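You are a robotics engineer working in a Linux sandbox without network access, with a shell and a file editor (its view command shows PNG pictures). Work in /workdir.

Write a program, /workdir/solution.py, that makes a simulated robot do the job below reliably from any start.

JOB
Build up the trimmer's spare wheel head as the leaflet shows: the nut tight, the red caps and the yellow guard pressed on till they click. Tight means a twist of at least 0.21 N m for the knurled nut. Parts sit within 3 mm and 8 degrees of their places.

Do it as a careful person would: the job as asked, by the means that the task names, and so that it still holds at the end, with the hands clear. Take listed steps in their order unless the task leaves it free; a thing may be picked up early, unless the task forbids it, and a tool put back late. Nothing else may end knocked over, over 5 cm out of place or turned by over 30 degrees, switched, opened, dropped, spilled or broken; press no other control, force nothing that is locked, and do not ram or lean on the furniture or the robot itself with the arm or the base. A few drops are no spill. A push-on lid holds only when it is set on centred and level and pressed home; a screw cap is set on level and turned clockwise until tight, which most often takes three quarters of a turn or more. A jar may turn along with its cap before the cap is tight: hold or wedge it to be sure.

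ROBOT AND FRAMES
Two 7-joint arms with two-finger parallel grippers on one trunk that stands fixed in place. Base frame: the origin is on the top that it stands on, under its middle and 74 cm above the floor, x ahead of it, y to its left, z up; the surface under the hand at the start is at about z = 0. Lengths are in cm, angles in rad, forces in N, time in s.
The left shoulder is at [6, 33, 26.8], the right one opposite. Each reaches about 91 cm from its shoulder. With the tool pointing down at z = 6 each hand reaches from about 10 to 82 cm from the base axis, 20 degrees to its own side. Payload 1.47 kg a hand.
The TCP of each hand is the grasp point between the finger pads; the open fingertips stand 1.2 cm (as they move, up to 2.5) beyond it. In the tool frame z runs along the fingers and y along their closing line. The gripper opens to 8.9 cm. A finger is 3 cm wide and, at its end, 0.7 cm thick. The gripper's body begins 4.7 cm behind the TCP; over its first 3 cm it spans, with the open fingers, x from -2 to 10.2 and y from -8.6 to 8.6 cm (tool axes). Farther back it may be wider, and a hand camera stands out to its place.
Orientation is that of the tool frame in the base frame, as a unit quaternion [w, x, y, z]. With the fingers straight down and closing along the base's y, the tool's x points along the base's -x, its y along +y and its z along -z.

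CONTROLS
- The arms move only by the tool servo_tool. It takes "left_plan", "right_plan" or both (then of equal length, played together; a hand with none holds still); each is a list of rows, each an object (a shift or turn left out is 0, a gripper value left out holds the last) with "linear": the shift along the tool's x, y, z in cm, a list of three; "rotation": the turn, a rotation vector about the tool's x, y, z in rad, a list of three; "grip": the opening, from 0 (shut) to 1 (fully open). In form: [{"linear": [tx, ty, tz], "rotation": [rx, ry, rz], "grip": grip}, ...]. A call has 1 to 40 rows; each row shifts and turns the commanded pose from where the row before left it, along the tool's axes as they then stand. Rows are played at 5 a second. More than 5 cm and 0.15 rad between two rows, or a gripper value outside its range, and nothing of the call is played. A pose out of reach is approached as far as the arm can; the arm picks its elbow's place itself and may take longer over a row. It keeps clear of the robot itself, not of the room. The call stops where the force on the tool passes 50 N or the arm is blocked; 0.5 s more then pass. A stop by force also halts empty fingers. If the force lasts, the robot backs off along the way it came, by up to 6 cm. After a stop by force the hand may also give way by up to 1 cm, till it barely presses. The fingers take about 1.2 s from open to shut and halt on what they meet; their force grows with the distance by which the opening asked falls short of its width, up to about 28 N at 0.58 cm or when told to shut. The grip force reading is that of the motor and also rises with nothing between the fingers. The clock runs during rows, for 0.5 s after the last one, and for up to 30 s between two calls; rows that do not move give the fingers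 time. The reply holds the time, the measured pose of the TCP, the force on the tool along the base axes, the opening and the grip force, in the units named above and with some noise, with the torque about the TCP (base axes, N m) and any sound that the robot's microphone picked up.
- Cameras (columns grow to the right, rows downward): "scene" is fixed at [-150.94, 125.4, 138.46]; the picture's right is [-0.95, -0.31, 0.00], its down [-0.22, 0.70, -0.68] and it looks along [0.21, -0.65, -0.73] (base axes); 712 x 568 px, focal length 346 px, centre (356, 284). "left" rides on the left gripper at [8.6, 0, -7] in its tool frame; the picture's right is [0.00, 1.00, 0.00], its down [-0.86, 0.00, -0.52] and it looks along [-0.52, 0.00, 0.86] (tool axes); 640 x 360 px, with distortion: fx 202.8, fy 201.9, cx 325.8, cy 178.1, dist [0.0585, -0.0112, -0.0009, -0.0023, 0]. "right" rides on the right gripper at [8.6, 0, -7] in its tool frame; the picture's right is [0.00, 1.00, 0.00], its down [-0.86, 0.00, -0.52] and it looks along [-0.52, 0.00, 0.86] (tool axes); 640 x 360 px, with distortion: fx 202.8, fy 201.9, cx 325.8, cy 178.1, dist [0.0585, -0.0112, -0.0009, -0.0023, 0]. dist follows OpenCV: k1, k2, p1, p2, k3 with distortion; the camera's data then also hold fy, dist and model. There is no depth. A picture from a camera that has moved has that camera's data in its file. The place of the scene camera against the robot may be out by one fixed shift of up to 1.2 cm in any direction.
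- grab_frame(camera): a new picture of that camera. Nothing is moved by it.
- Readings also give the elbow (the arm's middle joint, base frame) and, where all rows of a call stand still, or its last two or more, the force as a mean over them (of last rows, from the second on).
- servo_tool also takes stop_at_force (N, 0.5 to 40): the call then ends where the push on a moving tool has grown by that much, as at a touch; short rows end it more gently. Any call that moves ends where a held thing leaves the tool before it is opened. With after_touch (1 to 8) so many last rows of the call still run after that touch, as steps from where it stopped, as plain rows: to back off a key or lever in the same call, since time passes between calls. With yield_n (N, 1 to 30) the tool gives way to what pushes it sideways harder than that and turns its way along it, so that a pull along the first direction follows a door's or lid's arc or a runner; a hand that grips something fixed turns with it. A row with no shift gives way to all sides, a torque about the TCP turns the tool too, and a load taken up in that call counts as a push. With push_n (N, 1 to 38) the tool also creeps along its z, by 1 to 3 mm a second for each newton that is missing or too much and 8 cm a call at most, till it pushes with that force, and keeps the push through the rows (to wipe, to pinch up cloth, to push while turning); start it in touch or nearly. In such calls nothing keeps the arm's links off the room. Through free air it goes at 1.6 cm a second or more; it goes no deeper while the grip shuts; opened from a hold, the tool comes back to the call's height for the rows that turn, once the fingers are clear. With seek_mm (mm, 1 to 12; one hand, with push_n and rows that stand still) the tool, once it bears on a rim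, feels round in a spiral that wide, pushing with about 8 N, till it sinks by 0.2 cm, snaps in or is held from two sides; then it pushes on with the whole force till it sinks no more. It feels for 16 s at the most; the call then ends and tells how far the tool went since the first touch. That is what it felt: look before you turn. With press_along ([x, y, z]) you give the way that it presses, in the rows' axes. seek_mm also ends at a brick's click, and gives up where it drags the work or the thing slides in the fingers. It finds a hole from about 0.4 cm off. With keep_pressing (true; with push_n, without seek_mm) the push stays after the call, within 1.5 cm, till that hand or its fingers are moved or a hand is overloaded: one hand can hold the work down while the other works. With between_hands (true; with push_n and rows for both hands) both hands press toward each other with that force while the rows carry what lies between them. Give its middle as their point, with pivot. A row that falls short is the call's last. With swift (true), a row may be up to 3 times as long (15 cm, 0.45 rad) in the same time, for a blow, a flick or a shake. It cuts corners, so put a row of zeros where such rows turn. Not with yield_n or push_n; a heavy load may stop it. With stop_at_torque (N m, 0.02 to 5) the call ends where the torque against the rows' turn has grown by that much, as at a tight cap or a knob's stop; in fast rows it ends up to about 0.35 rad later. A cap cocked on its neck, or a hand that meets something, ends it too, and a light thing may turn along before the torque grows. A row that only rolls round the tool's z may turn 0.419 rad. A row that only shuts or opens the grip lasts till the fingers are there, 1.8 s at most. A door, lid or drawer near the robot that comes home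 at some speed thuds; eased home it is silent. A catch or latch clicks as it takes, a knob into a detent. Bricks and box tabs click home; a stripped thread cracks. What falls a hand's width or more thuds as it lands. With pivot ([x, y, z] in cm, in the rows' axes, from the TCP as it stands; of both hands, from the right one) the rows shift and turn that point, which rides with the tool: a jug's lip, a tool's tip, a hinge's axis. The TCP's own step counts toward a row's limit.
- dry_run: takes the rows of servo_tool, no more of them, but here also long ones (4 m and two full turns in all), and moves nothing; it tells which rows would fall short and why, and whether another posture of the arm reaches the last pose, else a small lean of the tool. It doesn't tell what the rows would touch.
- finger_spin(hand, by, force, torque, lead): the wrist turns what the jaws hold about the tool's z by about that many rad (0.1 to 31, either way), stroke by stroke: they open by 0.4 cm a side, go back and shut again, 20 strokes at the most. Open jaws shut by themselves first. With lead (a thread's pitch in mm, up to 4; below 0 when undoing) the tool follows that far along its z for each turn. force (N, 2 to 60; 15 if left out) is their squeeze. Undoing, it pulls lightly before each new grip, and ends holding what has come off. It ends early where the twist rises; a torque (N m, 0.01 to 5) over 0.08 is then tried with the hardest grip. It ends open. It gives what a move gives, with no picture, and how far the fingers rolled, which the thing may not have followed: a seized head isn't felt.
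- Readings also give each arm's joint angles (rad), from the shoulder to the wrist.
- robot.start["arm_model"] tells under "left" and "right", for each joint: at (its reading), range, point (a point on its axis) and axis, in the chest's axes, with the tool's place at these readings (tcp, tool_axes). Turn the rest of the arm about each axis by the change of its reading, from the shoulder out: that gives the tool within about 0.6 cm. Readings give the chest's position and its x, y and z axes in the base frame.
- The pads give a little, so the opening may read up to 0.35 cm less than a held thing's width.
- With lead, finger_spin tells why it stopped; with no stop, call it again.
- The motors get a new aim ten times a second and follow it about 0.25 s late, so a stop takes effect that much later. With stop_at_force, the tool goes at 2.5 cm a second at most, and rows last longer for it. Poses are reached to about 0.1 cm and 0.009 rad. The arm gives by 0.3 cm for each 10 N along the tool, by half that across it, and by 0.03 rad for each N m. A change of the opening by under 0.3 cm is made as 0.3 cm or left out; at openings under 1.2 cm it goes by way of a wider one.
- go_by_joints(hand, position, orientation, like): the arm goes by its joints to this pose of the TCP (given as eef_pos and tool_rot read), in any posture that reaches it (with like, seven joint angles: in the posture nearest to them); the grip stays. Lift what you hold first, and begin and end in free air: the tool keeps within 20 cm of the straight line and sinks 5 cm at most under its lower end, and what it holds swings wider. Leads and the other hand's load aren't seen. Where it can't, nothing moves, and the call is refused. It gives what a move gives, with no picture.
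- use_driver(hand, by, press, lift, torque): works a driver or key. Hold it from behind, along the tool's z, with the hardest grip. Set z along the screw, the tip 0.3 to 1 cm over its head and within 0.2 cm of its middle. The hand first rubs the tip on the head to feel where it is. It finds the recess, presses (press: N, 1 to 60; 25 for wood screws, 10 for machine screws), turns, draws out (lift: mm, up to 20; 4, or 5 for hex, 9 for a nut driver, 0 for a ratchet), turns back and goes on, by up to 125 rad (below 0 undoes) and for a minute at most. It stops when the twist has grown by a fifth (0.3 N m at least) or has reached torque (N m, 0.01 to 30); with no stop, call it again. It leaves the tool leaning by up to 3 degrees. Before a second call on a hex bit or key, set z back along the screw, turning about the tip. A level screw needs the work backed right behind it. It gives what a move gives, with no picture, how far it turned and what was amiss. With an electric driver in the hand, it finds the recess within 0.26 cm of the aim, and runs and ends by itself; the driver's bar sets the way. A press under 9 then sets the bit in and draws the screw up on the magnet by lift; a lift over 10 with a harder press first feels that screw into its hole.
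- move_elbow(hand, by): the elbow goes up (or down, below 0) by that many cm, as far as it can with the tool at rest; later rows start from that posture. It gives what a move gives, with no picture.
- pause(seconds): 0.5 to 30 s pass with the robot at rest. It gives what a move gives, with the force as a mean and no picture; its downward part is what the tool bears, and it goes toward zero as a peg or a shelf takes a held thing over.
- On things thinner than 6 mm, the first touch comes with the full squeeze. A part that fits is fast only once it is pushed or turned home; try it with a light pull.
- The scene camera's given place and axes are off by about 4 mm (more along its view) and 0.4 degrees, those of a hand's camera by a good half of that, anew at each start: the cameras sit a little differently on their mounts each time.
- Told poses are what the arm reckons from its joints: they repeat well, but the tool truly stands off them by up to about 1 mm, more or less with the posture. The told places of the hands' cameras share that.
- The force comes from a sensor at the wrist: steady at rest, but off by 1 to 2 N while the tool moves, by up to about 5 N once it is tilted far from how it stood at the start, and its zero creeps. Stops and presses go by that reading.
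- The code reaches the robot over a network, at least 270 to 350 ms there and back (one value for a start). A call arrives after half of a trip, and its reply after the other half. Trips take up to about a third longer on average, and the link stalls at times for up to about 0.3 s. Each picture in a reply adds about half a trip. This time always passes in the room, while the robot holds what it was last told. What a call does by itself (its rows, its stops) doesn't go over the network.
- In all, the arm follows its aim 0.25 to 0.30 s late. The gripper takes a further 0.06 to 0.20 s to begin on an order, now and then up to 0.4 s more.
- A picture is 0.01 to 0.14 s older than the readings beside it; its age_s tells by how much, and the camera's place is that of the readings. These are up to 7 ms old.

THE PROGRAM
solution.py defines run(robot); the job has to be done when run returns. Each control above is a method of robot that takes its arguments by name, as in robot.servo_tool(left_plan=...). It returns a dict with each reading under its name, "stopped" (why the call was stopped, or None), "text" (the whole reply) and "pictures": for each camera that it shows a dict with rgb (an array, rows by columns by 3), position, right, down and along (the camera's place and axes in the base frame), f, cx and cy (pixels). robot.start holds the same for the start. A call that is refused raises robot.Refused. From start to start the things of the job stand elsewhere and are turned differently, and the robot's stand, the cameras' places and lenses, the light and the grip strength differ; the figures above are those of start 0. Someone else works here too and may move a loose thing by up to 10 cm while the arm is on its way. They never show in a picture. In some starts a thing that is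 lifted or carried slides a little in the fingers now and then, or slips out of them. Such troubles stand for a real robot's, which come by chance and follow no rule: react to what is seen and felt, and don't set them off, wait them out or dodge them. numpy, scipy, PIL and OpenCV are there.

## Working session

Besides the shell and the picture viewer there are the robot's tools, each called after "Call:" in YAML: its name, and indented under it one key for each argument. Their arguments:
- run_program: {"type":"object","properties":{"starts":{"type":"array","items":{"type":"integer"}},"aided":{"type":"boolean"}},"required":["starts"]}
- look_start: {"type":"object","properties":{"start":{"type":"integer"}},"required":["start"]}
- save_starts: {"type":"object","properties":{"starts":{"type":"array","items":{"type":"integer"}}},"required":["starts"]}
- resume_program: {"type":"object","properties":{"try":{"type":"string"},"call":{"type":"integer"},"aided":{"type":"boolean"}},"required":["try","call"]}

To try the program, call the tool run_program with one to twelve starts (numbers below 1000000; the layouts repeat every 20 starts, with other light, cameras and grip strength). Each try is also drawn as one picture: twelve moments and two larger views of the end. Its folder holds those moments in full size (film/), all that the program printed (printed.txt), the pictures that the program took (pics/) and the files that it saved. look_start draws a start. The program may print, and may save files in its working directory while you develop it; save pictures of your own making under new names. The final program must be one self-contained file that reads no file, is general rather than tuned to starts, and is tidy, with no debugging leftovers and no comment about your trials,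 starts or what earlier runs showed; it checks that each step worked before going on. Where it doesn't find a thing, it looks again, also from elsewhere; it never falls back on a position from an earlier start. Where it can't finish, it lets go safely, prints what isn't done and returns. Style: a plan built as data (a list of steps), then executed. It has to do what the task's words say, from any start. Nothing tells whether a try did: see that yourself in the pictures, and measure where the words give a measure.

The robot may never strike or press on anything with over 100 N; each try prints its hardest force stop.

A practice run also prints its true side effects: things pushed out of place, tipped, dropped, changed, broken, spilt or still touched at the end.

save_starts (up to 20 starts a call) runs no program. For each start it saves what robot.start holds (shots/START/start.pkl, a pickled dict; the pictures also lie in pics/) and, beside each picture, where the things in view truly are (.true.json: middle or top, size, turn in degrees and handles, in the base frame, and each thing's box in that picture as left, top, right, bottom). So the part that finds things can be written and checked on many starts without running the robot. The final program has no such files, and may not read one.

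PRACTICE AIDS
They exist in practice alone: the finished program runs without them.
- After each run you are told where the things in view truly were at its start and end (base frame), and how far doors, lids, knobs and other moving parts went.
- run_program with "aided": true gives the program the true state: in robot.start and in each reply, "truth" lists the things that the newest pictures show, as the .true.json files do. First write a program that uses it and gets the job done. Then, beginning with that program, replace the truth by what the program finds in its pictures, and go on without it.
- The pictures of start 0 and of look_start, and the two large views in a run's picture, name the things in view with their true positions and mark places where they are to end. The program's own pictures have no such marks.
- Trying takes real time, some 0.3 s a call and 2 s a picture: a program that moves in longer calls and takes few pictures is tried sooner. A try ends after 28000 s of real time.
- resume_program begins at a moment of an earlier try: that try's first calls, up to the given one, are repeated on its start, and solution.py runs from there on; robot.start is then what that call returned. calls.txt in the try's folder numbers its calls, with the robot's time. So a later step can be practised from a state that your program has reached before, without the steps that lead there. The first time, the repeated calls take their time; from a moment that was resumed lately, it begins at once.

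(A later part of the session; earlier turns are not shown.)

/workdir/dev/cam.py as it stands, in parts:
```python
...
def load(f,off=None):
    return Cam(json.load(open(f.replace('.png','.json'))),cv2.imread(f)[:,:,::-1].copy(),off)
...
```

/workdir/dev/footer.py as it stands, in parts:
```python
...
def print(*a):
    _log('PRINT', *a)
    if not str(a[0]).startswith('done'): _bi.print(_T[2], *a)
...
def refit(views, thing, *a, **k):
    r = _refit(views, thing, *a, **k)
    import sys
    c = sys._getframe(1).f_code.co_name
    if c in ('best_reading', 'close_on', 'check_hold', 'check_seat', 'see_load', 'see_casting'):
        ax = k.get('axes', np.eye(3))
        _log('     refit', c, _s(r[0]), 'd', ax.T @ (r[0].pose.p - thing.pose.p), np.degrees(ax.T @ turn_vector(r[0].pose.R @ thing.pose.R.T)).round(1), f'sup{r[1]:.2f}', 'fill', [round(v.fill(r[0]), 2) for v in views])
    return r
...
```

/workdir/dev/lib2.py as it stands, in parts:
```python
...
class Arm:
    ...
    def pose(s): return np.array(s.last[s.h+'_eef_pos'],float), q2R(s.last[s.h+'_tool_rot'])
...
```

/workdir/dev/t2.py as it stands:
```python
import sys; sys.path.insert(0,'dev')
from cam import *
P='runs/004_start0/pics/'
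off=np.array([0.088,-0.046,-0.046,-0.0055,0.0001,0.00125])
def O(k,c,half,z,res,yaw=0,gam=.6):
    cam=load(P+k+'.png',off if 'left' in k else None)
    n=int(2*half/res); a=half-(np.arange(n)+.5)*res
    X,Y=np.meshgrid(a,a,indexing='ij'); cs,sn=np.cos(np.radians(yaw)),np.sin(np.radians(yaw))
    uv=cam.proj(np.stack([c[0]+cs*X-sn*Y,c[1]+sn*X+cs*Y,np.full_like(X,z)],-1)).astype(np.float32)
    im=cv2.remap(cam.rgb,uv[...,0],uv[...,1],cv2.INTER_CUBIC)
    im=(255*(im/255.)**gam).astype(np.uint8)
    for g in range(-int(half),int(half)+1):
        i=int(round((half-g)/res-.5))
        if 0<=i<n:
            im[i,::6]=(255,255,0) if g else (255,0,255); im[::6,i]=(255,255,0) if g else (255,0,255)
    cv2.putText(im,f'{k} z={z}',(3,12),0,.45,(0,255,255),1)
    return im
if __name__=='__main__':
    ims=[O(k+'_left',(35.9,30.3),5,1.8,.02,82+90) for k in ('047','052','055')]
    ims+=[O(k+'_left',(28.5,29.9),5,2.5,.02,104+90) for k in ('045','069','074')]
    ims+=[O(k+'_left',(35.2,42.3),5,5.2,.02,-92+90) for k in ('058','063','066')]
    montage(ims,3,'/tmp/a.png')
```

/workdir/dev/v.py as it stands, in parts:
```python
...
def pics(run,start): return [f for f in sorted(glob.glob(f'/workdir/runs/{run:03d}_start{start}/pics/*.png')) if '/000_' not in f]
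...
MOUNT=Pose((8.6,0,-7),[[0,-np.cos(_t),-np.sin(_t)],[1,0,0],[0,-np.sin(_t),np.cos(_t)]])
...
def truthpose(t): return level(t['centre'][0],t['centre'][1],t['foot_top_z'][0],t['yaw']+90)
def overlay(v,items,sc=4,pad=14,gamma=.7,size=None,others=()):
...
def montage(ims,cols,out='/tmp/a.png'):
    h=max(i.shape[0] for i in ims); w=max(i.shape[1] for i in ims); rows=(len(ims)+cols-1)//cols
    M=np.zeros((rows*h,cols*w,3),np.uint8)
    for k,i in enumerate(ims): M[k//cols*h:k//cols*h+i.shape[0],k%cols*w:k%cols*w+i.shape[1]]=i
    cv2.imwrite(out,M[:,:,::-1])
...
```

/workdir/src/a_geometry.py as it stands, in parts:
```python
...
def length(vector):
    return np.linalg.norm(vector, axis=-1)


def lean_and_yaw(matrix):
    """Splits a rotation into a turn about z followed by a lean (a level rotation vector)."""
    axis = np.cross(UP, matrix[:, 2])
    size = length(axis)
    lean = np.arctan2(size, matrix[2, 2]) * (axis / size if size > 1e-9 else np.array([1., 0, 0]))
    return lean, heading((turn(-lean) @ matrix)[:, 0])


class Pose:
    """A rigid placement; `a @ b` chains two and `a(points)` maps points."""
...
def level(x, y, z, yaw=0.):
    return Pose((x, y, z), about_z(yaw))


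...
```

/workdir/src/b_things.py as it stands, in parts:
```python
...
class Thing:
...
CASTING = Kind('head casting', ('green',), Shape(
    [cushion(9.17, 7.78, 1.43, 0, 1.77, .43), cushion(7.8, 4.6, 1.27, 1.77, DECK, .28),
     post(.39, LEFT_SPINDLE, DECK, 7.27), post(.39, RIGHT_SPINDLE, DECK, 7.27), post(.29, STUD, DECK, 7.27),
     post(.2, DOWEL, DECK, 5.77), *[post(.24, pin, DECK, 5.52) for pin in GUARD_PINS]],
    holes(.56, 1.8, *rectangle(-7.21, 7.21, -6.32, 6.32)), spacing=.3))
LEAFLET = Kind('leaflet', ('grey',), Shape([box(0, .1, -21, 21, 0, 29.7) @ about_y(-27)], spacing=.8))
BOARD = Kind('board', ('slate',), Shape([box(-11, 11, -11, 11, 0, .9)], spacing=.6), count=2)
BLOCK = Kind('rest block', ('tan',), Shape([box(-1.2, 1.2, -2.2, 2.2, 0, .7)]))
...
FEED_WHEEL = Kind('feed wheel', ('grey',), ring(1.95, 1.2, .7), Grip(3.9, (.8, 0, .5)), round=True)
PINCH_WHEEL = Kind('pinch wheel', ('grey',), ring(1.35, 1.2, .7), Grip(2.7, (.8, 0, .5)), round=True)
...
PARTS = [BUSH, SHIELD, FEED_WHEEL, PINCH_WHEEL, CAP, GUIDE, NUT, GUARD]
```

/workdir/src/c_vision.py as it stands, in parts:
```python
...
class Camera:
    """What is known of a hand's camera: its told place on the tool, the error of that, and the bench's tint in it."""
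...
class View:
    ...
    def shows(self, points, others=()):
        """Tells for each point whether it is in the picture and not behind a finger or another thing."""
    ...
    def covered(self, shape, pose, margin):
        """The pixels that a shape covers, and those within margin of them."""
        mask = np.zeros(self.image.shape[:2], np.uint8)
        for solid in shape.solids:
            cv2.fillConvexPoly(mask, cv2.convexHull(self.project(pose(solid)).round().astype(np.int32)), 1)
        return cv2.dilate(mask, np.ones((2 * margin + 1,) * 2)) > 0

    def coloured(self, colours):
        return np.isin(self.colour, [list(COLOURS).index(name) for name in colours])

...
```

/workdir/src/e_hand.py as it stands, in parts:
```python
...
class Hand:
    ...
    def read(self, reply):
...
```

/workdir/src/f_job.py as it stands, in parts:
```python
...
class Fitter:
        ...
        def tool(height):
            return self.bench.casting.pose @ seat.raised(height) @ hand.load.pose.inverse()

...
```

```bash
cd /workdir && awk -F'[][ ]+' '$2>=55 && $2<=135' runs/013_start0/log.txt | grep -v "refit best_reading\|   look\|> plan_grasp\|> choose\|< choose\|> insp\|> close_on" | cut -c1-270 | head -130; python3 - <<'E'
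import pickle
T,L=pickle.load(open('runs/013_start0/dev.pkl','rb'))
last=None
for c,t,h,p,r,g,th in T:
    b=[(ce,ti) for n,ce,y,ti in th if n in('flanged bush','spare feed wheel')]
    if b!=last and c>55: print(c,b)
    last=b
E
```

```text
[ 55   99.2] < plan_grasp G(T([ 36.57 -26.27   4.06] y-47.3 l[ 0.  -0.2]) gap2.9 sdNone c0.4) cpu0.0 
[ 56  102.3]    r servo 1  T([ 36.57 -26.3    9.02] y-47.3 l[0.2 0.2]) F [-0.1, 0.1, -0.1] gap 2.87 j7 -1.456 
[ 57  103.4]    r servo 1  T([ 36.5  -26.33   7.07] y-47.3 l[-0.1 -0.3]) F [0.1, 0.2, 0.0] gap 2.87 j7 -1.429 
[ 58  105.9]    r servo 8 {'stop_at_force': 4} T([ 36.58 -26.26   4.02] y-47.3 l[-0.  -0.3]) F [0.1, 0.0, 0.0] gap 2.87 j7 -1.401 
[ 59  105.9]      refit close_on <flanged bush [ 36.69  -26.346   0.836] y12.7 t0.2 s0.75> d [ 0.115 -0.068  0.001] [-0.  0.  0.] sup0.58 fill [np.float64(0.92)]
[ 59  105.9]      refit close_on <flanged bush [ 36.576 -26.266   0.861] y12.7 t0.2 s0.75> d [0.002 0.012 0.027] [-0.  0. -0.] sup0.54 fill [np.float64(0.89), np.float64(0.92), np.float64(0.88)]
[ 60  108.2]    r servo 1  T([ 36.58 -26.24   4.03] y-47.3 l[-0.  -0.3]) F [0.2, 0.1, 0.0] gap 1.33 j7 -1.401 
[ 61  109.6]    r servo 3  T([ 36.65 -26.23   5.58] y-47.3 l[-0.  -0.3]) F [0.0, 0.2, -0.5] gap 1.33 j7 -1.422 
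[ 61  109.6] < close_on True cpu0.1 
[ 61  109.6] > set_on [right bush on the left spindle]
[ 61  109.6] > plan_placing [right bush on the left spindle]
[ 61  109.6] < plan_placing [P([0.    1.455 4.6  ] y-60.0 t0.0) 0.000 0.400] cpu0.1 
[ 62  111.5]    r servo 12  T([ 34.93 -11.04   8.8 ] y-79.3 l[ 0.  -0.6]) F [0.3, 0.0, -0.2] gap 0.0 j7 -0.73 ['stopped in row 6 (right hand): the held thing left the tool; the commanded pose is now the measured one']
[ 62  111.5] PRINT the flanged bush slipped out of the fingers; looking for it
[ 63  112.9]    r servo 2  T([ 34.89 -11.02  16.06] y-79.3 l[ 0.  -0.7]) F [0.1, 0.6, 0.0] gap 5.19 j7 -0.675 
[ 64  114.0]    r servo 1  T([ 34.94 -11.01  16.06] y-79.4 l[ 0.  -0.6]) F [0.1, 0.2, -0.2] gap 8.87 j7 -0.675 
[ 65  114.0]    note cpu0.3 board[30.3 36.2]t0s0.73 board[ 30.3 -20.6]t0s0.89 bush[16.   9.9]t0s1.00 bush[ 36.1 -20.2]t0s0.59 feed[ 36.  -20.1]t0s0.65 pinch[ 36.2 -14.9]t0s0.73 cap[ 27.4 -15.4]t0s0.76 cap[28.6 38.7]t0s0.73 guide[28.6 29.8]t0s0.72 nut[ 29.8 -20.1]t0s0.57
[ 66  114.0] < plan_grasp G(T([16.05  9.88  3.22] y-6.3 l[0. 0.]) gap2.9 sdNone c0.4) cpu0.1 
[ 67  118.2]    r servo 9  T([ 29.13 -48.09  23.96] y-89.8 l[0.2 0.2]) F [0.0, 0.3, 0.0] gap 8.87 j7 -1.236 
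[ 68  121.2]    l servo 10  T([16.01  9.88  9.05] y63.6 l[ 0.2 -0.3]) F [-0.1, 0.1, -0.2] gap 8.87 j7 -0.766 
[ 69  121.2]    note cpu0.2 board[30.3 36.2]t0s0.73 board[ 30.3 -20.6]t0s0.89 bush[16.   9.9]t0s1.00 bush[ 36.1 -20.2]t0s0.59 feed[ 36.  -20.1]t0s0.65 pinch[ 36.2 -14.9]t0s0.73 cap[ 27.4 -15.4]t0s0.76 cap[28.6 38.7]t0s0.73 guide[28.6 29.8]t0s0.83 nut[ 29.8 -20.1]t0s0.57
[ 70  124.9]    l servo 10  T([16.06  9.9   9.34] y-6.3 l[-0.2 -0.2]) F [0.0, 0.0, -0.1] gap 8.87 j7 -1.833 
[ 71  124.9]    note cpu0.5 board[30.3 36.2]t0s0.73 board[ 30.3 -20.6]t0s0.89 bush[16.   9.9]t0s1.00 bush[ 36.1 -20.2]t0s0.59 feed[ 36.  -20.1]t0s0.65 pinch[ 36.2 -14.9]t0s0.73 cap[28.7 38.8]t0s0.83 cap[ 27.6 -15.5]t0s0.78 guide[28.6 29.9]t0s0.75 nut[ 30.1 -20.3]t0s0.54
[ 71  124.9] < inspect [<flanged bush [16.191  9.912 -0.047] y-0.2 t0.3 s0.70> [v69 v71]] cpu1.2 
[ 72  124.9] < plan_grasp G(T([16.18  9.9   3.17] y-0.2 l[ 0.2 -0.2]) gap2.9 sdNone c0.4) cpu0.1 
[ 73  128.2]    l servo 1  T([16.19  9.9   8.1 ] y-0.2 l[ 0.2 -0.1]) F [-0.3, -0.1, -0.2] gap 2.93 j7 -1.745 
[ 74  129.3]    l servo 1  T([16.14  9.95  6.2 ] y-0.2 l[0.3 0. ]) F [0.0, 0.6, -0.6] gap 2.93 j7 -1.747 
[ 75  131.8]    l servo 8 {'stop_at_force': 4} T([16.2   9.89  3.15] y-0.2 l[ 0.  -0.2]) F [-0.1, 0.2, -0.3] gap 2.93 j7 -1.759 
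[ 76  131.8]      refit close_on <flanged bush [16.233  9.897 -0.043] y-0.2 t0.3 s0.70> d [ 0.042 -0.015  0.004] [ 0.  0. -0.] sup0.48 fill [np.float64(0.87)]
[ 76  131.8]      refit close_on <flanged bush [16.189  9.903 -0.003] y-0.2 t0.3 s0.70> d [-0.002 -0.009  0.044] [ 0. -0. -0.] sup0.54 fill [np.float64(0.94), np.float64(0.88), np.float64(0.87)]
[ 77  134.1]    l servo 1  T([16.2   9.88  3.16] y-0.2 l[-0.1 -0.2]) F [-0.4, -0.1, -0.1] gap 1.28 j7 -1.759 
[ 78  135.6]    l servo 3  T([16.18  9.83  4.68] y-0.2 l[-0.1 -0.2]) F [0.2, 0.0, -0.6] gap 1.28 j7 -1.752 
[ 78  135.6] < close_on True cpu0.1 
[ 78  135.6] > set_on [left bush on the left spindle]
[ 78  135.6] > plan_placing [left bush on the left spindle]
[ 78  135.6] < plan_placing [P([0.    1.455 4.6  ] y120.0 t0.0) 0.000 0.400] cpu0.1 
[ 79  137.3]    l servo 4  T([16.14  9.86 14.91] y-0.2 l[-0.1 -0.2]) F [-0.4, 0.0, -0.5] gap 1.28 j7 -1.738 
[ 80  141.6]    l servo 17  T([32.9   8.44 14.96] y120.3 l[-0.5 -0.1]) F [0.1, 0.2, -0.5] gap 1.28 j7 -0.22 
[ 81  142.7]    l servo 1  T([32.92  8.49 13.  ] y120.1 l[0.1 0.3]) F [-0.1, 0.5, -0.2] gap 1.28 j7 -0.246 
[ 82  144.0]    l servo 2  T([32.88  8.5  11.25] y120.0 l[ 0.1 -0.2]) F [0.0, 0.1, -0.5] gap 1.28 j7 -0.255 
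[ 82  144.0] > check_hold [left]
[ 83  144.0]      refit check_hold <flanged bush [32.905  8.489  8.086] y120.0 t0.4 s1.00> d [ 0.01  -0.023  0.001] [-0.3  0.1  0. ] sup0.34 fill [np.float64(0.48)]
[ 83  144.0]      refit check_hold <head casting [33.092  6.908  0.004] y0.1 t0.0 s1.00> d [ 0.172 -0.096  0.004] [-0.  0. -0.] sup0.59 fill [np.float64(0.74)]
[ 83  144.0] < check_hold True cpu0.1 
[ 84  145.7]    l servo 1  T([33.01  8.35 10.98] y120.2 l[-0.4 -0.1]) F [-0.2, 0.4, -0.6] gap 1.28 j7 -0.244 
[ 85  146.7]    l servo 1  T([33.02  8.37 10.98] y120.2 l[-0.4 -0.1]) F [-0.3, 0.2, -0.5] gap 1.28 j7 -0.246 
[ 86  147.8]    l servo 1  T([33.13  8.4  10.97] y120.2 l[-0.4 -0.1]) F [-0.1, -0.1, -0.6] gap 1.28 j7 -0.25 
[ 87  149.0]    l servo 1  T([33.06  8.37 10.95] y120.2 l[ 0.1 -0.2]) F [0.1, 0.3, -0.5] gap 1.28 j7 -0.257 
[ 88  150.0]    l servo 1  T([33.05  8.36 10.94] y119.6 l[-0.4 -0.1]) F [0.0, 0.3, -0.3] gap 1.28 j7 -0.255 
[ 89  152.7]    l servo 34 {'stop_at_force': 4} T([33.03  8.27 10.37] y119.6 l[-0.4 -0.1]) F [-0.1, 0.4, 0.3] gap 1.28 j7 -0.257 ["stopped in row 9 (left hand): the force on the tool changed by as much as was asked; the commanded pose now lies on the row's line, as far 
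[ 90  158.8]    l servo 3 {'push_n': 10, 'seek_mm': 4} T([32.89  8.57  7.57] y119.7 l[-0.1  0.6]) F [-0.1, 0.2, 0.5] gap 1.28 j7 -0.286 ['the left tool went since the first touch: [-0.15, 0.3, -2.83]', 'stopped in row 3 (left hand): it sank and bears again, or is held f
[ 91  160.1]    l servo 1  T([32.9   8.56  7.56] y119.9 l[-0.1  0.6]) F [0.2, 0.1, 0.0] gap 2.12 j7 -0.286 
[ 91  160.1] < set_on True cpu0.2 
[ 91  160.1] > check_seat [left bush on the left spindle]
[ 92  162.1]    l servo 6  T([32.9   8.6  13.51] y119.9 l[-0.   0.8]) F [0.2, 0.2, -0.2] gap 2.12 j7 -0.251 
[ 93  164.2]    l servo 1  T([32.9   8.6  13.47] y119.9 l[-0.1  0.6]) F [-0.2, 0.3, -0.2] gap 8.87 j7 -0.251 
[ 94  164.2]      refit check_seat <flanged bush [33.081  8.362  4.621] y0.1 t1.2 s1.00> d [-0.011 -0.001  0.017] [ 1.2 -0.2 -0. ] sup0.59 fill [np.float64(0.58)]
[ 94  164.2] < check_seat True cpu0.1 
[ 94  164.2] < do None cpu4.8 
[ 94  164.2] PRINT done: bush on the left spindle
[ 94  164.2] > do [bush on the right spindle]
[ 94  164.2] < plan_grasp None cpu0.1 
[ 95  164.2] < plan_grasp G(T([ 36.66 -20.63   3.82] y-38.4 l[0. 0.]) gap5.5 sdNone c0.4) cpu0.2 
[ 96  168.6]    l servo 10  T([28.97 48.03 24.01] y89.8 l[-0.1  0.1]) F [0.1, 0.2, -0.4] gap 8.87 j7 -1.452 
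[ 97  171.1]    r servo 8  T([ 36.6  -20.61   9.76] y-108.4 l[-0.1 -0.2]) F [0.0, -0.1, 0.5] gap 8.87 j7 -0.26 
[ 98  171.1]    note cpu0.3 board[30.3 36.2]t0s0.73 board[ 30.3 -20.6]t0s0.89 bush[ 35.7 -19.7]t0s0.59 feed[ 36.  -20.1]t0s0.66 pinch[ 36.1 -14.9]t0s0.64 cap[ 27.3 -15.3]t0s0.84 cap[28.7 38.8]t0s0.83 guide[28.6 29.9]t0s0.75 nut[ 29.7 -20. ]t0s0.58 guard[35.2 42.1]t0s0.7
[ 99  174.9]    r servo 10  T([ 36.7  -20.61   9.81] y-38.2 l[ 0.3 -0.1]) F [-0.1, -0.1, 0.2] gap 8.87 j7 -1.339 
[100  174.9]    note cpu0.4 board[30.3 36.2]t0s0.73 board[ 30.3 -20.5]t0s0.61 bush[ 36.5 -19.5]t0s0.52 feed[ 36.1 -20. ]t0s0.73 pinch[ 36.2 -14.9]t0s0.69 cap[ 27.5 -15.3]t0s0.80 cap[28.7 38.8]t0s0.83 guide[28.6 29.9]t0s0.75 nut[ 29.9 -20. ]t0s0.51 guard[35.2 42.1]t0s0.7
[100  174.9] < inspect [<feed wheel [ 36.034 -20.059   0.909] y-8.1 t0.3 s0.44> [v98 v100]] cpu0.9 
[101  174.9] < plan_grasp G(T([ 36.68 -20.55   3.83] y-38.1 l[-0.2  0.2]) gap5.5 sdNone c0.4) cpu0.1 
[102  178.2]    r servo 1  T([ 36.73 -20.63   8.87] y-38.3 l[-0.1  0.1]) F [-0.1, 0.0, 0.1] gap 5.48 j7 -1.333 
[103  179.2]    r servo 1  T([ 36.7  -20.56   6.85] y-38.3 l[-0.3  0.1]) F [0.0, 0.1, 0.0] gap 5.48 j7 -1.311 
[104  181.7]    r servo 8 {'stop_at_force': 4} T([ 36.65 -20.51   3.79] y-37.9 l[-0.1  0.6]) F [0.0, 0.0, 0.1] gap 5.48 j7 -1.279 
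[105  181.7]      refit close_on <feed wheel [ 36.017 -20.069   0.917] y-8.1 t0.3 s0.44> d [-0.017 -0.01   0.008] [ 0. -0.  0.] sup0.51 fill [np.float64(0.57)]
[105  181.7]      refit close_on <feed wheel [ 36.018 -20.063   0.921] y-8.2 t0.2 s0.44> d [-0.016 -0.004  0.012] [-0. -0. -0.] sup0.52 fill [np.float64(0.6), np.float64(0.6), np.float64(0.57)]
[106  183.9]    r servo 1  T([ 36.64 -20.53   3.79] y-37.9 l[-0.2  0.7]) F [0.4, 0.4, 0.1] gap 3.89 j7 -1.279 
[107  185.4]    r servo 3  T([ 36.59 -20.56   5.34] y-37.9 l[-0.2  0.7]) F [0.1, 0.1, -1.2] gap 3.89 j7 -1.304 
[107  185.4] < close_on True cpu0.1 
[107  185.4] > set_down [right 0]
[109  187.2]    r servo 1  T([ 36.64 -20.54   8.25] y-38.1 l[-0.3  0.6]) F [0.1, 0.2, -1.1] gap 3.89 j7 -1.342 
[110  188.4]    r servo 2  T([ 36.6  -26.42   8.31] y-32.0 l[-0.  -0.3]) F [-0.1, 0.1, -1.3] gap 3.89 j7 -1.569 
[111  189.6]    r servo 1  T([ 36.69 -26.38   6.28] y-31.6 l[0.2 0.3]) F [0.0, 0.0, -1.0] gap 3.89 j7 -1.562 
[112  191.1]    r servo 3  T([ 36.7  -26.4    4.56] y-32.0 l[-0.2 -0.1]) F [0.2, 0.1, -1.0] gap 3.89 j7 -1.525 
[113  194.1]    r servo 12 {'stop_at_force': 4} T([ 36.69 -26.37   3.82] y-31.6 l[-0.2 -0.1]) F [-0.1, -0.1, 0.5] gap 3.89 j7 -1.524 ["stopped in row 11 (right hand): the force on the tool changed by as much as was asked; the commanded pose now lies on the row's line, a
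[114  195.6]    r servo 1  T([ 36.69 -26.37   3.82] y-31.6 l[-0.2 -0.1]) F [0.1, 0.2, 0.1] gap 5.51 j7 -1.524 
[115  197.7]    r servo 6  T([ 36.63 -26.39   9.85] y-31.6 l[ 0.1 -0.2]) F [0.1, 0.2, -0.1] gap 5.51 j7 -1.6 
[115  197.7] < set_down None cpu0.2 
[116  197.7] < plan_grasp G(T([ 36.51 -19.48   4.12] y-15.0 l[0. 0.]) gap2.9 sdNone c0.5) cpu0.1 
[117  200.7]    r servo 8  T([ 36.57 -19.44  10.09] y-85.4 l[-0.2  0.1]) F [0.0, 0.0, -0.1] gap 8.87 j7 -0.621 
[118  200.7]    note cpu0.3 board[30.3 36.2]t0s0.73 board[ 30.3 -20.5]t0s0.65 bush[ 36.  -26.3]t0s0.67 feed[ 36.1 -26. ]t0s1.00 pinch[ 36.2 -14.9]t0s0.66 cap[ 27.4 -15.4]t0s0.82 cap[28.7 38.8]t0s0.83 guide[28.6 29.9]t0s0.75 nut[ 29.8 -20.1]t0s0.58 guard[35.2 42.1]t0s0.7
[119  204.3]    r servo 10  T([ 36.46 -19.49  10.11] y-14.5 l[0.2 0.1]) F [-0.2, 0.0, -0.1] gap 8.87 j7 -1.712 
[120  204.3]    note cpu0.3 board[30.3 36.2]t0s0.73 board[ 30.3 -20.5]t0s0.65 bush[ 36.  -26.3]t0s0.67 feed[ 36.1 -26. ]t0s1.00 pinch[ 36.2 -14.9]t0s0.70 cap[28.7 38.8]t0s0.83 cap[ 27.4 -15.3]t0s0.72 guide[28.6 29.9]t0s0.75 nut[ 29.8 -19.9]t0s0.51 guard[35.2 42.1]t0s0.7
[120  204.3] < inspect [None [v118 v120]] cpu0.7 
[120  204.3] < plan_grasp None cpu0.1 
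[121  204.3] < plan_grasp G(T([ 36.73 -26.41   3.82] y-31.8 l[0. 0.]) gap5.5 sdNone c0.5) cpu0.0 
[122  209.1]    r servo 12  T([ 36.68 -26.44   9.83] y-102.2 l[ 0.2 -0.1]) F [0.1, 0.1, -0.1] gap 8.87 j7 -0.499 
[123  209.1]    note cpu0.3 board[30.3 36.2]t0s0.73 board[ 30.3 -20.5]t0s0.65 bush[ 35.6 -25.8]t0s0.63 feed[ 36.1 -26. ]t0s1.00 pinch[ 36.2 -14.8]t0s0.62 cap[ 27.3 -15.3]t0s0.84 cap[28.7 38.8]t0s0.83 guide[28.6 29.9]t0s0.75 nut[ 29.7 -20. ]t0s0.52 guard[35.2 42.1]t0s0.7
[124  212.7]    r servo 10  T([ 36.74 -26.44   9.83] y-31.8 l[ 0.3 -0.2]) F [0.0, -0.1, 0.0] gap 8.87 j7 -1.599 
[125  212.7]    note cpu0.3 board[30.3 36.2]t0s0.73 board[ 30.3 -20.5]t0s0.65 bush[ 36.3 -25.4]t0s0.55 feed[ 36.1 -26. ]t0s1.00 pinch[ 36.2 -14.9]t0s0.66 cap[ 27.3 -15.3]t0s0.84 cap[28.7 38.8]t0s0.83 guide[28.6 29.9]t0s0.75 nut[ 29.7 -19.9]t0s0.47 guard[35.2 42.1]t0s0.7
[125  212.7] < inspect [<feed wheel [ 36.074 -25.945   0.889] y-9.5 t0.3 s0.47> [v123 v125]] cpu0.8 
[126  212.7] < plan_grasp G(T([ 36.7  -26.45   3.81] y-39.5 l[-0.2  0.1]) gap5.5 sdNone c0.5) cpu0.0 
[127  215.6]    r servo 2  T([ 36.78 -26.42   8.8 ] y-39.4 l[-0.3  0.2]) F [0.1, -0.3, 0.0] gap 5.48 j7 -1.468 
[128  216.7]    r servo 1  T([ 36.6  -26.46   6.81] y-39.3 l[-0.4  0.4]) F [0.0, 0.0, 0.2] gap 5.48 j7 -1.45 
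[129  219.2]    r servo 8 {'stop_at_force': 4} T([ 36.74 -26.4    3.9 ] y-39.8 l[0. 0.]) F [-0.1, 0.1, -0.1] gap 5.48 j7 -1.396 
[130  219.2]      refit close_on <feed wheel [ 36.072 -25.913   0.908] y-9.5 t0.3 s0.47> d [-0.002  0.031  0.02 ] [-0.  0.  0.] sup0.50 fill [np.float64(0.56)]
[130  219.2]      refit close_on <feed wheel [ 36.067 -25.92    0.918] y-9.4 t0.3 s0.47> d [-0.007  0.025  0.029] [-0.  -0.   0.1] sup0.54 fill [np.float64(0.6), np.float64(0.6), np.float64(0.55)]
[131  222.1]    r servo 1  T([ 36.74 -26.43   3.9 ] y-39.9 l[-0.1 -0. ]) F [0.2, 0.2, 0.2] gap 3.92 j7 -1.393 
[132  223.9]    r servo 4  T([ 36.71 -26.42   5.37] y-39.9 l[-0.1 -0. ]) F [-0.1, 0.2, -1.3] gap 3.92 j7 -1.417 
[132  223.9] < close_on True cpu0.1 
[132  223.9] > set_down [right 0]
[134  225.5]    r servo 1  T([ 36.74 -26.39   7.52] y-39.9 l[ 0.  -0.1]) F [0.3, 0.1, -1.6] gap 3.92 j7 -1.447 
[135  227.2]    r servo 4  T([ 36.56 -36.66   7.48] y-50.7 l[-0.3  0. ]) F [0.0, 0.2, -1.3] gap 3.92 j7 -1.559 
60 [([16.1, 10.0, 1.0], 0), ([36.7, -26.3, 1.9], 0), ([36.1, -20.2, 1.5], 0)]
61 [([16.1, 10.0, 1.0], 0), ([36.7, -26.3, 3.4], 0), ([36.1, -20.2, 1.5], 0)]
62 [([16.1, 10.0, 1.0], 0), ([36.0, -19.3, 3.1], 0), ([36.1, -20.2, 1.5], 0)]
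77 [([16.1, 9.9, 1.0], 0), ([36.0, -19.3, 3.1], 0), ([36.1, -20.2, 1.5], 0)]
78 [([16.1, 9.8, 2.5], 0), ([36.0, -19.3, 3.1], 0), ([36.1, -20.2, 1.5], 0)]
79 [([16.0, 9.9, 12.7], 0), ([36.0, -19.3, 3.1], 0), ([36.1, -20.2, 1.5], 0)]
80 [([33.0, 8.3, 13.0], 0), ([36.0, -19.3, 3.1], 0), ([36.1, -20.2, 1.5], 0)]
81 [([33.0, 8.4, 11.0], 0), ([36.0, -19.3, 3.1], 0), ([36.1, -20.2, 1.5], 0)]
82 [([33.0, 8.4, 9.2], 0), ([36.0, -19.3, 3.1], 0), ([36.1, -20.2, 1.5], 0)]
84 [([33.1, 8.3, 9.0], 0), ([36.0, -19.3, 3.1], 0), ([36.1, -20.2, 1.5], 0)]
86 [([33.2, 8.3, 9.0], 0), ([36.0, -19.3, 3.1], 0), ([36.1, -20.2, 1.5], 0)]
87 [([33.1, 8.3, 9.0], 0), ([36.0, -19.3, 3.1], 0), ([36.1, -20.2, 1.5], 0)]
88 [([33.1, 8.3, 8.9], 0), ([36.0, -19.3, 3.1], 0), ([36.1, -20.2, 1.5], 0)]
89 [([33.1, 8.2, 8.4], 0), ([36.0, -19.3, 3.1], 0), ([36.1, -20.2, 1.5], 0)]
90 [([33.0, 8.4, 5.6], 0), ([36.0, -19.3, 3.1], 0), ([36.1, -20.2, 1.5], 0)]
106 [([33.0, 8.4, 5.6], 0), ([36.0, -19.2, 3.1], 0), ([36.1, -20.1, 1.5], 0)]
107 [([33.0, 8.4, 5.6], 0), ([36.0, -19.2, 4.6], 0), ([36.1, -20.1, 3.0], 0)]
109 [([33.0, 8.4, 5.6], 0), ([36.0, -19.2, 7.5], 0), ([36.1, -20.1, 6.0], 0)]
110 [([33.0, 8.4, 5.6], 0), ([35.9, -25.2, 7.6], 1), ([36.1, -26.1, 6.0], 1)]
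111 [([33.0, 8.4, 5.6], 0), ([35.9, -25.1, 5.6], 1), ([36.1, -26.0, 4.0], 1)]
112 [([33.0, 8.4, 5.6], 0), ([35.9, -25.1, 3.8], 1), ([36.1, -26.0, 2.3], 1)]
113 [([33.0, 8.4, 5.6], 0), ([35.9, -25.1, 3.1], 0), ([36.1, -26.0, 1.5], 0)]
131 [([33.0, 8.4, 5.6], 0), ([36.0, -25.1, 3.1], 0), ([36.2, -25.9, 1.5], 0)]
132 [([33.0, 8.4, 5.6], 0), ([35.9, -25.1, 4.6], 0), ([36.2, -25.9, 3.0], 0)]
133 [([33.0, 8.4, 5.6], 0), ([36.0, -25.1, 4.5], 0), ([36.2, -26.0, 3.0], 0)]
134 [([33.0, 8.4, 5.6], 0), ([35.9, -25.0, 6.4], 2), ([36.2, -25.9, 4.9], 2)]
135 [([33.0, 8.4, 5.6], 0), ([36.0, -35.2, 6.4], 2), ([36.1, -36.1, 4.8], 2)]
136 [([33.0, 8.4, 5.6], 0), ([36.0, -35.2, 4.4], 2), ([36.1, -36.1, 2.8], 2)]
137 [([33.0, 8.4, 5.6], 0), ([36.0, -35.2, 2.7], 2), ([36.1, -36.1, 1.1], 2)]
138 [([33.0, 8.4, 5.6], 0), ([36.1, -35.2, 2.2], 0), ([36.2, -36.1, 0.6], 0)]
```

```bash
cd /workdir && cat >> dev/v.py <<'E'
import pickle,re
_KN={k.name:k for k in PARTS+[BLOCK,BOARD,CASTING,LEAFLET]}
class Run:
    """a logged try: r.view(call) gives the View with the camera as calibrated, r.things(call), r.load(call)"""
    def __init__(s,run,start):
        s.dir=f'/workdir/runs/{run:03d}_start{start}'; s.T,s.L=pickle.load(open(s.dir+'/dev.pkl','rb')); s.calls=sorted(s.L)
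        s.files=dict(zip(s.calls,pics(run,start))); s.log=open(s.dir+'/log.txt').read().split('\n')
    def view(s,c,err=None):
        d=s.L[c]; v=view(s.files[c],Camera(Pose(*d['mount']),d['err'] if err is None else err,d['tint']),d['gap']); v.n=c; return v
    def things(s,c): return [Thing(_KN[n],Pose(p,R)) for n,p,R,f in s.L[c]['things']]
    def fitted(s,c): return [Thing(_KN[n],Pose(p,R)) for n,p,R,f in s.L[c]['things'] if f]
    def load(s,c): l=s.L[c]['load']; return l and Thing(_KN[l[0]],Pose(l[1],l[2]))
    def truth(s,c): return [t for t in s.T if t[0]<=c][-1]
    def at(s,word): return [int(l[1:4]) for l in s.log if word in l]
E
python3 - <<'E'
exec(open('dev/v.py').read())
ims=[]
for r,c in ((Run(13,0),83),(Run(13,7),90),(Run(13,3),150),(Run(13,3),433)):
    v=r.view(c); cast=[t for t in r.things(c) if t.kind is CASTING][0]; ld=r.load(c)
    print(len(r.calls),len(pics(13,int(r.dir[-1]))),r.L[c]['err'],cast.pose.p)
    c2,s=refit([v],cast,[.1,.1,.03,.001,.001,.004],others=[Thing(ld.kind,v.tool@ld.pose)])
    im=overlay(v,[(CASTING.shape,c2.pose),(ld.kind.shape,v.tool@ld.pose)],size=760); ims.append(im)
montage(ims,2)
E
```

```text
50 50 [ 0.065  0.043 -0.036 -0.001  0.002  0.001] [32.92   7.004  0.   ]
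25 25 [ 0.159 -0.035 -0.554 -0.006 -0.     0.001] [32.972  6.891  0.015]
112 112 [-0.037  0.163 -0.097 -0.003  0.002  0.002] [28.112  1.998  0.018]
112 112 [ 0.039  0.145 -0.081 -0.002 -0.001 -0.002] [28.114  2.001  0.003]
```

View /tmp/a.png

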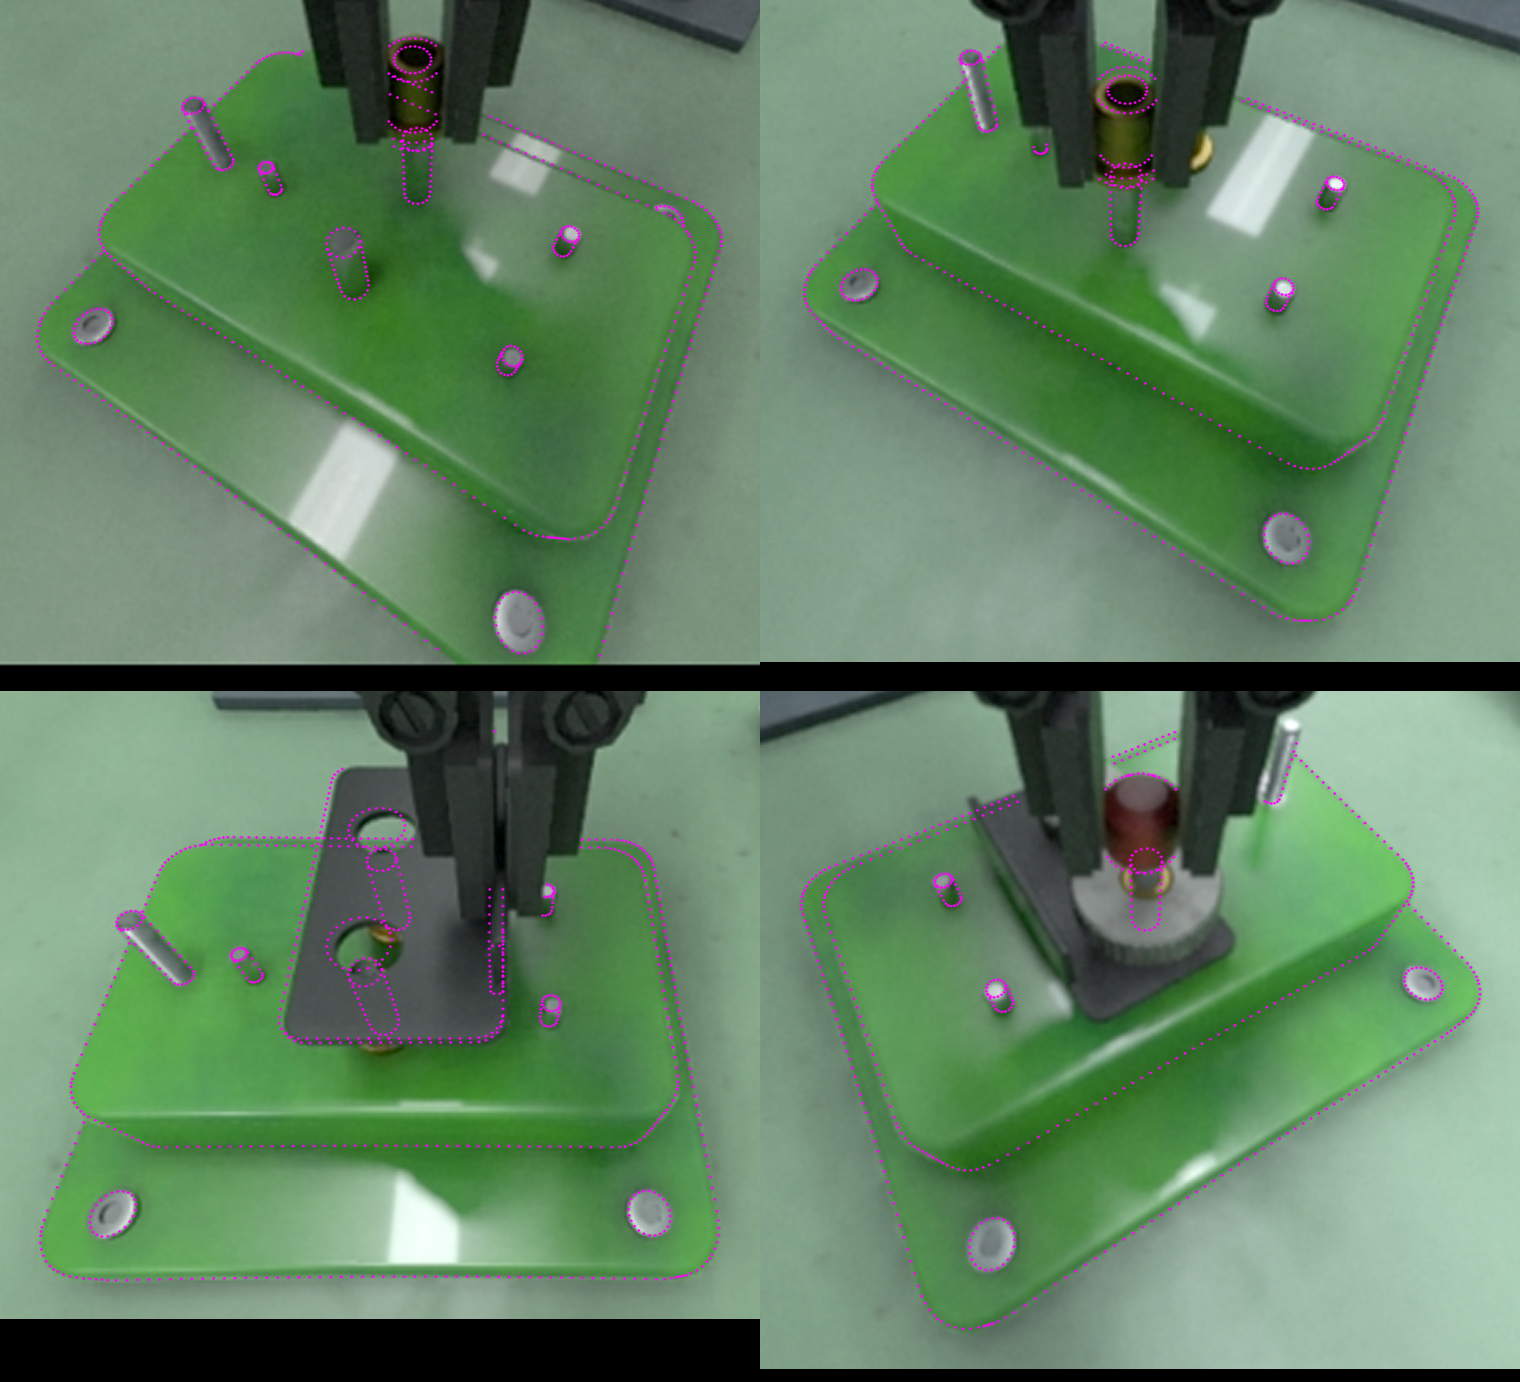

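```bash
cd /workdir && python3 - <<'E'
exec(open('dev/v.py').read())
for r,tr in ((Run(13,0),(33,7)),(Run(13,7),(33,7)),(Run(13,3),(28,2))):
    print(r.dir)
    for c in r.calls:
        v=r.view(c)
        if length(v.tool.p[:2]-tr)>6 or v.tool.p[2]>15 or (c>170 and c<340): continue
        ld=r.load(c); oth=r.fitted(c)+([Thing(ld.kind,v.tool@ld.pose)] if ld else [])
        cast=Thing(CASTING,level(*tr,0))
        a,s=refit([v],cast,[.3,.3,.3,.0001,.0001,.01],(6,4,2.5,1.5,1.5),others=oth)
        b,s2=refit([v],cast,[.3,.3,.3,.02,.02,.01],(6,4,2.5,1.5,1.5),others=oth)
        q=np.array([0,0,7.27]); da=a.pose(q)-cast.pose(q); db=b.pose(q)-cast.pose(q)
        yaw=np.degrees(np.arctan2(-v.tool.R[1,0],-v.tool.R[0,0]))
        print(c,r.L[c]['h'][0],v.tool.p.round(1),f'y{yaw:5.0f}','d',da,f'{a.pose.yaw:.2f} s{s:.2f}','| free',db,np.degrees(lean_and_yaw(b.pose.R)[0][:2]).round(2),f's{s2:.2f}')
E
```

```text
/workdir/runs/013_start0
9 l [35.1  6.9 13.5] y   -0 d [ 0.047 -0.191 -0.046] -0.05 s0.65 | free [ 0.06  -0.177 -0.045] [-0.12  0.12] s0.65
11 l [33.3  8.7 13.5] y   90 d [ 0.18  -0.117 -0.058] 0.12 s0.57 | free [ 0.166 -0.118 -0.059] [ 0.01 -0.11] s0.57
13 l [31.3  6.7 13.5] y  180 d [ 0.101  0.018 -0.061] 0.12 s0.65 | free [ 0.103  0.011 -0.06 ] [0.07 0.02] s0.65
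20 r [35.1  7.  13.5] y    0 d [ 0.014 -0.205 -0.096] -0.10 s0.63 | free [ 0.052 -0.188 -0.106] [-0.15  0.35] s0.65
22 r [33.   4.9 13.6] y  -90 d [-0.278 -0.121 -0.085] -0.17 s0.55 | free [-0.268 -0.134 -0.092] [0.13 0.07] s0.55
24 r [31.1  7.1 13.4] y -180 d [-0.179  0.226 -0.1  ] -0.09 s0.64 | free [-0.199  0.232 -0.108] [-0.06 -0.18] s0.64
83 l [33.   8.3 11.3] y  120 d [ 0.092 -0.092  0.006] 0.05 s0.59 | free [ 0.104 -0.095  0.006] [0.02 0.08] s0.59
94 l [33.   8.4 13.4] y  120 d [ 0.064 -0.074 -0.023] 0.09 s0.59 | free [ 0.07  -0.086 -0.021] [0.1  0.04] s0.59
/workdir/runs/013_start7
9 l [35.   7.1 13.4] y   -0 d [ 0.061 -0.085 -0.505] -0.11 s0.61 | free [ 0.121 -0.084 -0.516] [-0.03  0.54] s0.65
11 l [33.1  9.3 13.5] y   90 d [ 0.055  0.267 -0.508] -0.07 s0.61 | free [ 0.071  0.293 -0.516] [-0.25  0.13] s0.61
13 l [31.1  7.2 13.5] y  180 d [-0.337  0.221 -0.473] -0.13 s0.65 | free [-0.148  0.227 -0.41 ] [-0.05  0.48] s0.50
20 r [34.9  7.  13.5] y   -0 d [ 0.087 -0.052  0.231] 0.02 s0.45 | free [-0.1   -0.026  0.255] [-0.18  0.06] s0.64
22 r [32.9  5.1 13.5] y  -90 d [0.002 0.006 0.219] 0.12 s0.58 | free [0.02  0.011 0.222] [-0.06  0.14] s0.58
24 r [30.9  6.9 13.5] y -180 d [ 0.052 -0.083  0.268] 0.14 s0.64 | free [ 0.089 -0.09   0.276] [0.06 0.26] s0.66
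43 r [33.1  8.3 11.4] y -120 d [-0.029 -0.109  0.022] 0.03 s0.51 | free [ 0.094 -0.099  0.017] [-0.14  0.8 ] s0.51
54 r [33.   8.2 13.5] y -121 d [-0.009 -0.079 -0.023] 0.08 s0.54 | free [-0.008 -0.108 -0.02 ] [ 0.24 -0.  ] s0.54
90 l [32.9  5.  11.4] y  120 d [-0.112  0.105 -0.013] -0.11 s0.47 | free [-0.129  0.121 -0.026] [-0.33 -0.14] s0.47
98 l [32.8  5.2 13.5] y  119 d [-0.108  0.114 -0.025] -0.07 s0.53 | free [-0.143  0.122 -0.026] [-0.06 -0.27] s0.53
/workdir/runs/013_start3
9 l [29.9  1.8 13.5] y    0 d [-0.062 -0.06  -0.35 ] 0.18 s0.50 | free [ 0.085 -0.018 -0.261] [0.04 1.09] s0.57
11 l [27.9  3.8 13.5] y   90 d [-0.063 -0.152 -0.158] 0.00 s0.64 | free [-0.079 -0.153 -0.158] [ 0.01 -0.13] s0.64
13 l [25.9  1.7 13.5] y  180 d [ 0.046 -0.018 -0.203] -0.06 s0.70 | free [ 0.026 -0.034 -0.207] [ 0.17 -0.16] s0.70
21 r [30.   2.  13.5] y    0 d [ 0.003 -0.001 -0.143] 0.07 s0.61 | free [ 0.007 -0.033 -0.14 ] [0.25 0.04] s0.61
23 r [28.   0.1 13.6] y  -90 d [ 0.098  0.141 -0.142] -0.04 s0.57 | free [ 0.072  0.128 -0.145] [ 0.11 -0.19] s0.57
25 r [26.   1.9 13.5] y -180 d [ 0.094  0.072 -0.403] 0.17 s0.45 | free [-0.052  0.    -0.243] [ 0.03 -0.99] s0.46
96 l [27.9  3.5 11.3] y  120 d [-0.09  -0.008 -0.009] -0.02 s0.64 | free [-0.078 -0.03  -0.007] [0.2  0.08] s0.65
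107 l [27.8  3.4 13.5] y  120 d [-0.086 -0.028  0.01 ] -0.04 s0.64 | free [-0.08  -0.047  0.012] [0.18 0.05] s0.64
123 r [28.  -0.  11.4] y -105 d [ 0.113 -0.002  0.021] 0.08 s0.57 | free [0.105 0.022 0.034] [-0.24 -0.05] s0.57
134 r [28.1 -0.1 13.5] y -105 d [ 0.082  0.006 -0.001] 0.11 s0.60 | free [0.076 0.025 0.004] [-0.18 -0.04] s0.60
150 l [30.9  1.9 11.4] y   90 d [-0.09   0.035 -0.007] -0.02 s0.58 | free [-0.111  0.04  -0.004] [-0.04 -0.16] s0.58
161 l [31.1  1.8 13.5] y   89 d [-0.068  0.035 -0.037] 0.05 s0.58 | free [-0.06   0.029 -0.037] [0.05 0.06] s0.58
164 l [31.3  2.  14.3] y   20 d [-0.064 -0.014  0.014] -0.13 s0.67 | free [-0.05  -0.029  0.01 ] [0.13 0.12] s0.68
166 l [31.3  1.9 14.3] y   90 d [-0.072  0.006 -0.009] -0.09 s0.60 | free [-0.075 -0.008 -0.004] [ 0.14 -0.03] s0.60
351 r [27.3  3.8 11. ] y  150 d [0.132 0.008 0.006] 0.28 s0.62 | free [ 0.132 -0.028  0.004] [0.31 0.03] s0.63
361 r [27.6  3.7 13.5] y  150 d [0.115 0.011 0.005] 0.26 s0.57 | free [ 0.107 -0.017  0.002] [ 0.25 -0.06] s0.58
376 r [27.7 -0.7 11. ] y -120 d [ 0.119 -0.001  0.005] 0.14 s0.58 | free [0.077 0.002 0.007] [-0.03 -0.28] s0.58
387 r [27.8 -0.7 13.5] y -120 d [ 0.108 -0.014 -0.001] 0.14 s0.57 | free [0.183 0.008 0.012] [-0.22  0.49] s0.59
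433 r [28.3  3.5 11.1] y -120 d [ 0.137 -0.032 -0.009] 0.10 s0.49 | free [ 0.261 -0.016 -0.   ] [-0.22  0.84] s0.50
452 r [28.2  3.5 13.5] y -120 d [ 0.106 -0.027 -0.023] 0.09 s0.49 | free [ 0.086 -0.043 -0.024] [ 0.14 -0.15] s0.49
```

```bash
cd /workdir && ls runs/008_start1/pics | grep png | tr '\n' ' '; cat dev/t3.py; python3 - <<'E'
exec(open('dev/v.py').read())
KN={k.name:k for k in PARTS}; KN['spare feed wheel']=FEED_WHEEL; KN['spare pinch wheel']=PINCH_WHEEL
import collections
S=collections.defaultdict(list)
for L in range(20):
    T=json.load(open(f'runs/{8+L//10:03d}_start{L}/truth.json')); cams={}
    for f in pics(8+L//10,L):
        h=f.split('_')[-1]
        if 'scene' in h: continue
        try: v=view(f,cams.setdefault(h,Camera(MOUNT)))
        except Exception as e: continue
        g=v.image[...,1]; b=v.coloured(['bench'])
        if b.sum()<2000: continue
        ref=np.median(g[b])
        for t in T:
            if t['name'] in('dust shield','spare feed wheel','spare pinch wheel','knurled nut','flanged bush') and not t['tilt']:
                th=Thing(KN[t['name']],truthpose(t))
                if v.shows(th.corners).all():
                    m=v.covered(th.kind.shape,th.pose,0)&v.coloured(th.kind.colours)
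                    if m.sum()>30: S[t['name']].append(np.percentile(g[m]/ref,[5,25,50,75,95]))
for k,a in S.items():
    a=np.array(a); print(k,len(a)); print(np.percentile(a,[0,5,50,95,100],axis=0).round(2))
E
```

```text
000_left.png 000_right.png 000_scene.png 004_left.png 006_left.png 009_left.png 011_left.png 014_right.png 016_right.png import sys; sys.path.insert(0,'dev')
from t2 import *
ims=[O(k+'_left',(35.2,42.3),5,z,.025,-92+90) for z in (2.0,2.2) for k in ('061','063','047','088')]
ims+=[O(k+'_left',(33,7),10,z,.05,0) for z in (4.4,) for k in ('022','032','037','042')]
ims+=[O(k+'_left',(33,7),10,z,.05,0) for z in (1.6,) for k in ('022','029','037','042')]
montage(ims,4,'/tmp/a.png')
ims=[]
for s in range(20):
    ims.append(cv2.resize(np.vstack([cv2.imread(f'shots/{s}/pics/000_{c}.png')[:130][::-1,::-1,::-1] for c in ('left','right')]),None,fx=.65,fy=.65,interpolation=cv2.INTER_AREA))
montage(ims,4,'/tmp/b.png')
dust shield 43
[[0.1  0.23 0.25 0.26 0.28]
 [0.13 0.28 0.3  0.32 0.35]
 [0.23 0.35 0.38 0.4  0.43]
 [0.42 0.51 0.55 0.59 0.65]
 [0.47 0.54 0.58 0.63 0.7 ]]
flanged bush 80
[[0.08 0.25 0.3  0.37 0.46]
 [0.15 0.3  0.35 0.42 0.5 ]
 [0.26 0.45 0.54 0.63 0.76]
 [0.41 0.69 0.85 0.99 1.14]
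 [0.5  0.86 1.21 1.41 1.6 ]]
spare feed wheel 42
[[0.23 0.53 0.73 0.79 0.83]
 [0.25 0.54 0.77 0.84 0.87]
 [0.34 0.65 0.94 1.02 1.08]
 [0.45 0.96 1.23 1.3  1.36]
 [0.58 1.09 1.46 1.54 1.59]]
spare pinch wheel 44
[[0.16 0.37 0.62 0.72 0.79]
 [0.17 0.4  0.64 0.74 0.81]
 [0.31 0.51 0.82 0.98 1.06]
 [0.42 0.78 1.2  1.36 1.47]
 [0.46 0.85 1.22 1.38 1.5 ]]
knurled nut 40
[[0.22 0.36 0.52 0.54 0.55]
 [0.22 0.37 0.58 0.62 0.64]
 [0.3  0.56 0.81 0.89 0.93]
 [0.6  1.17 1.88 1.97 1.99]
 [0.75 1.52 2.08 2.15 2.16]]
```

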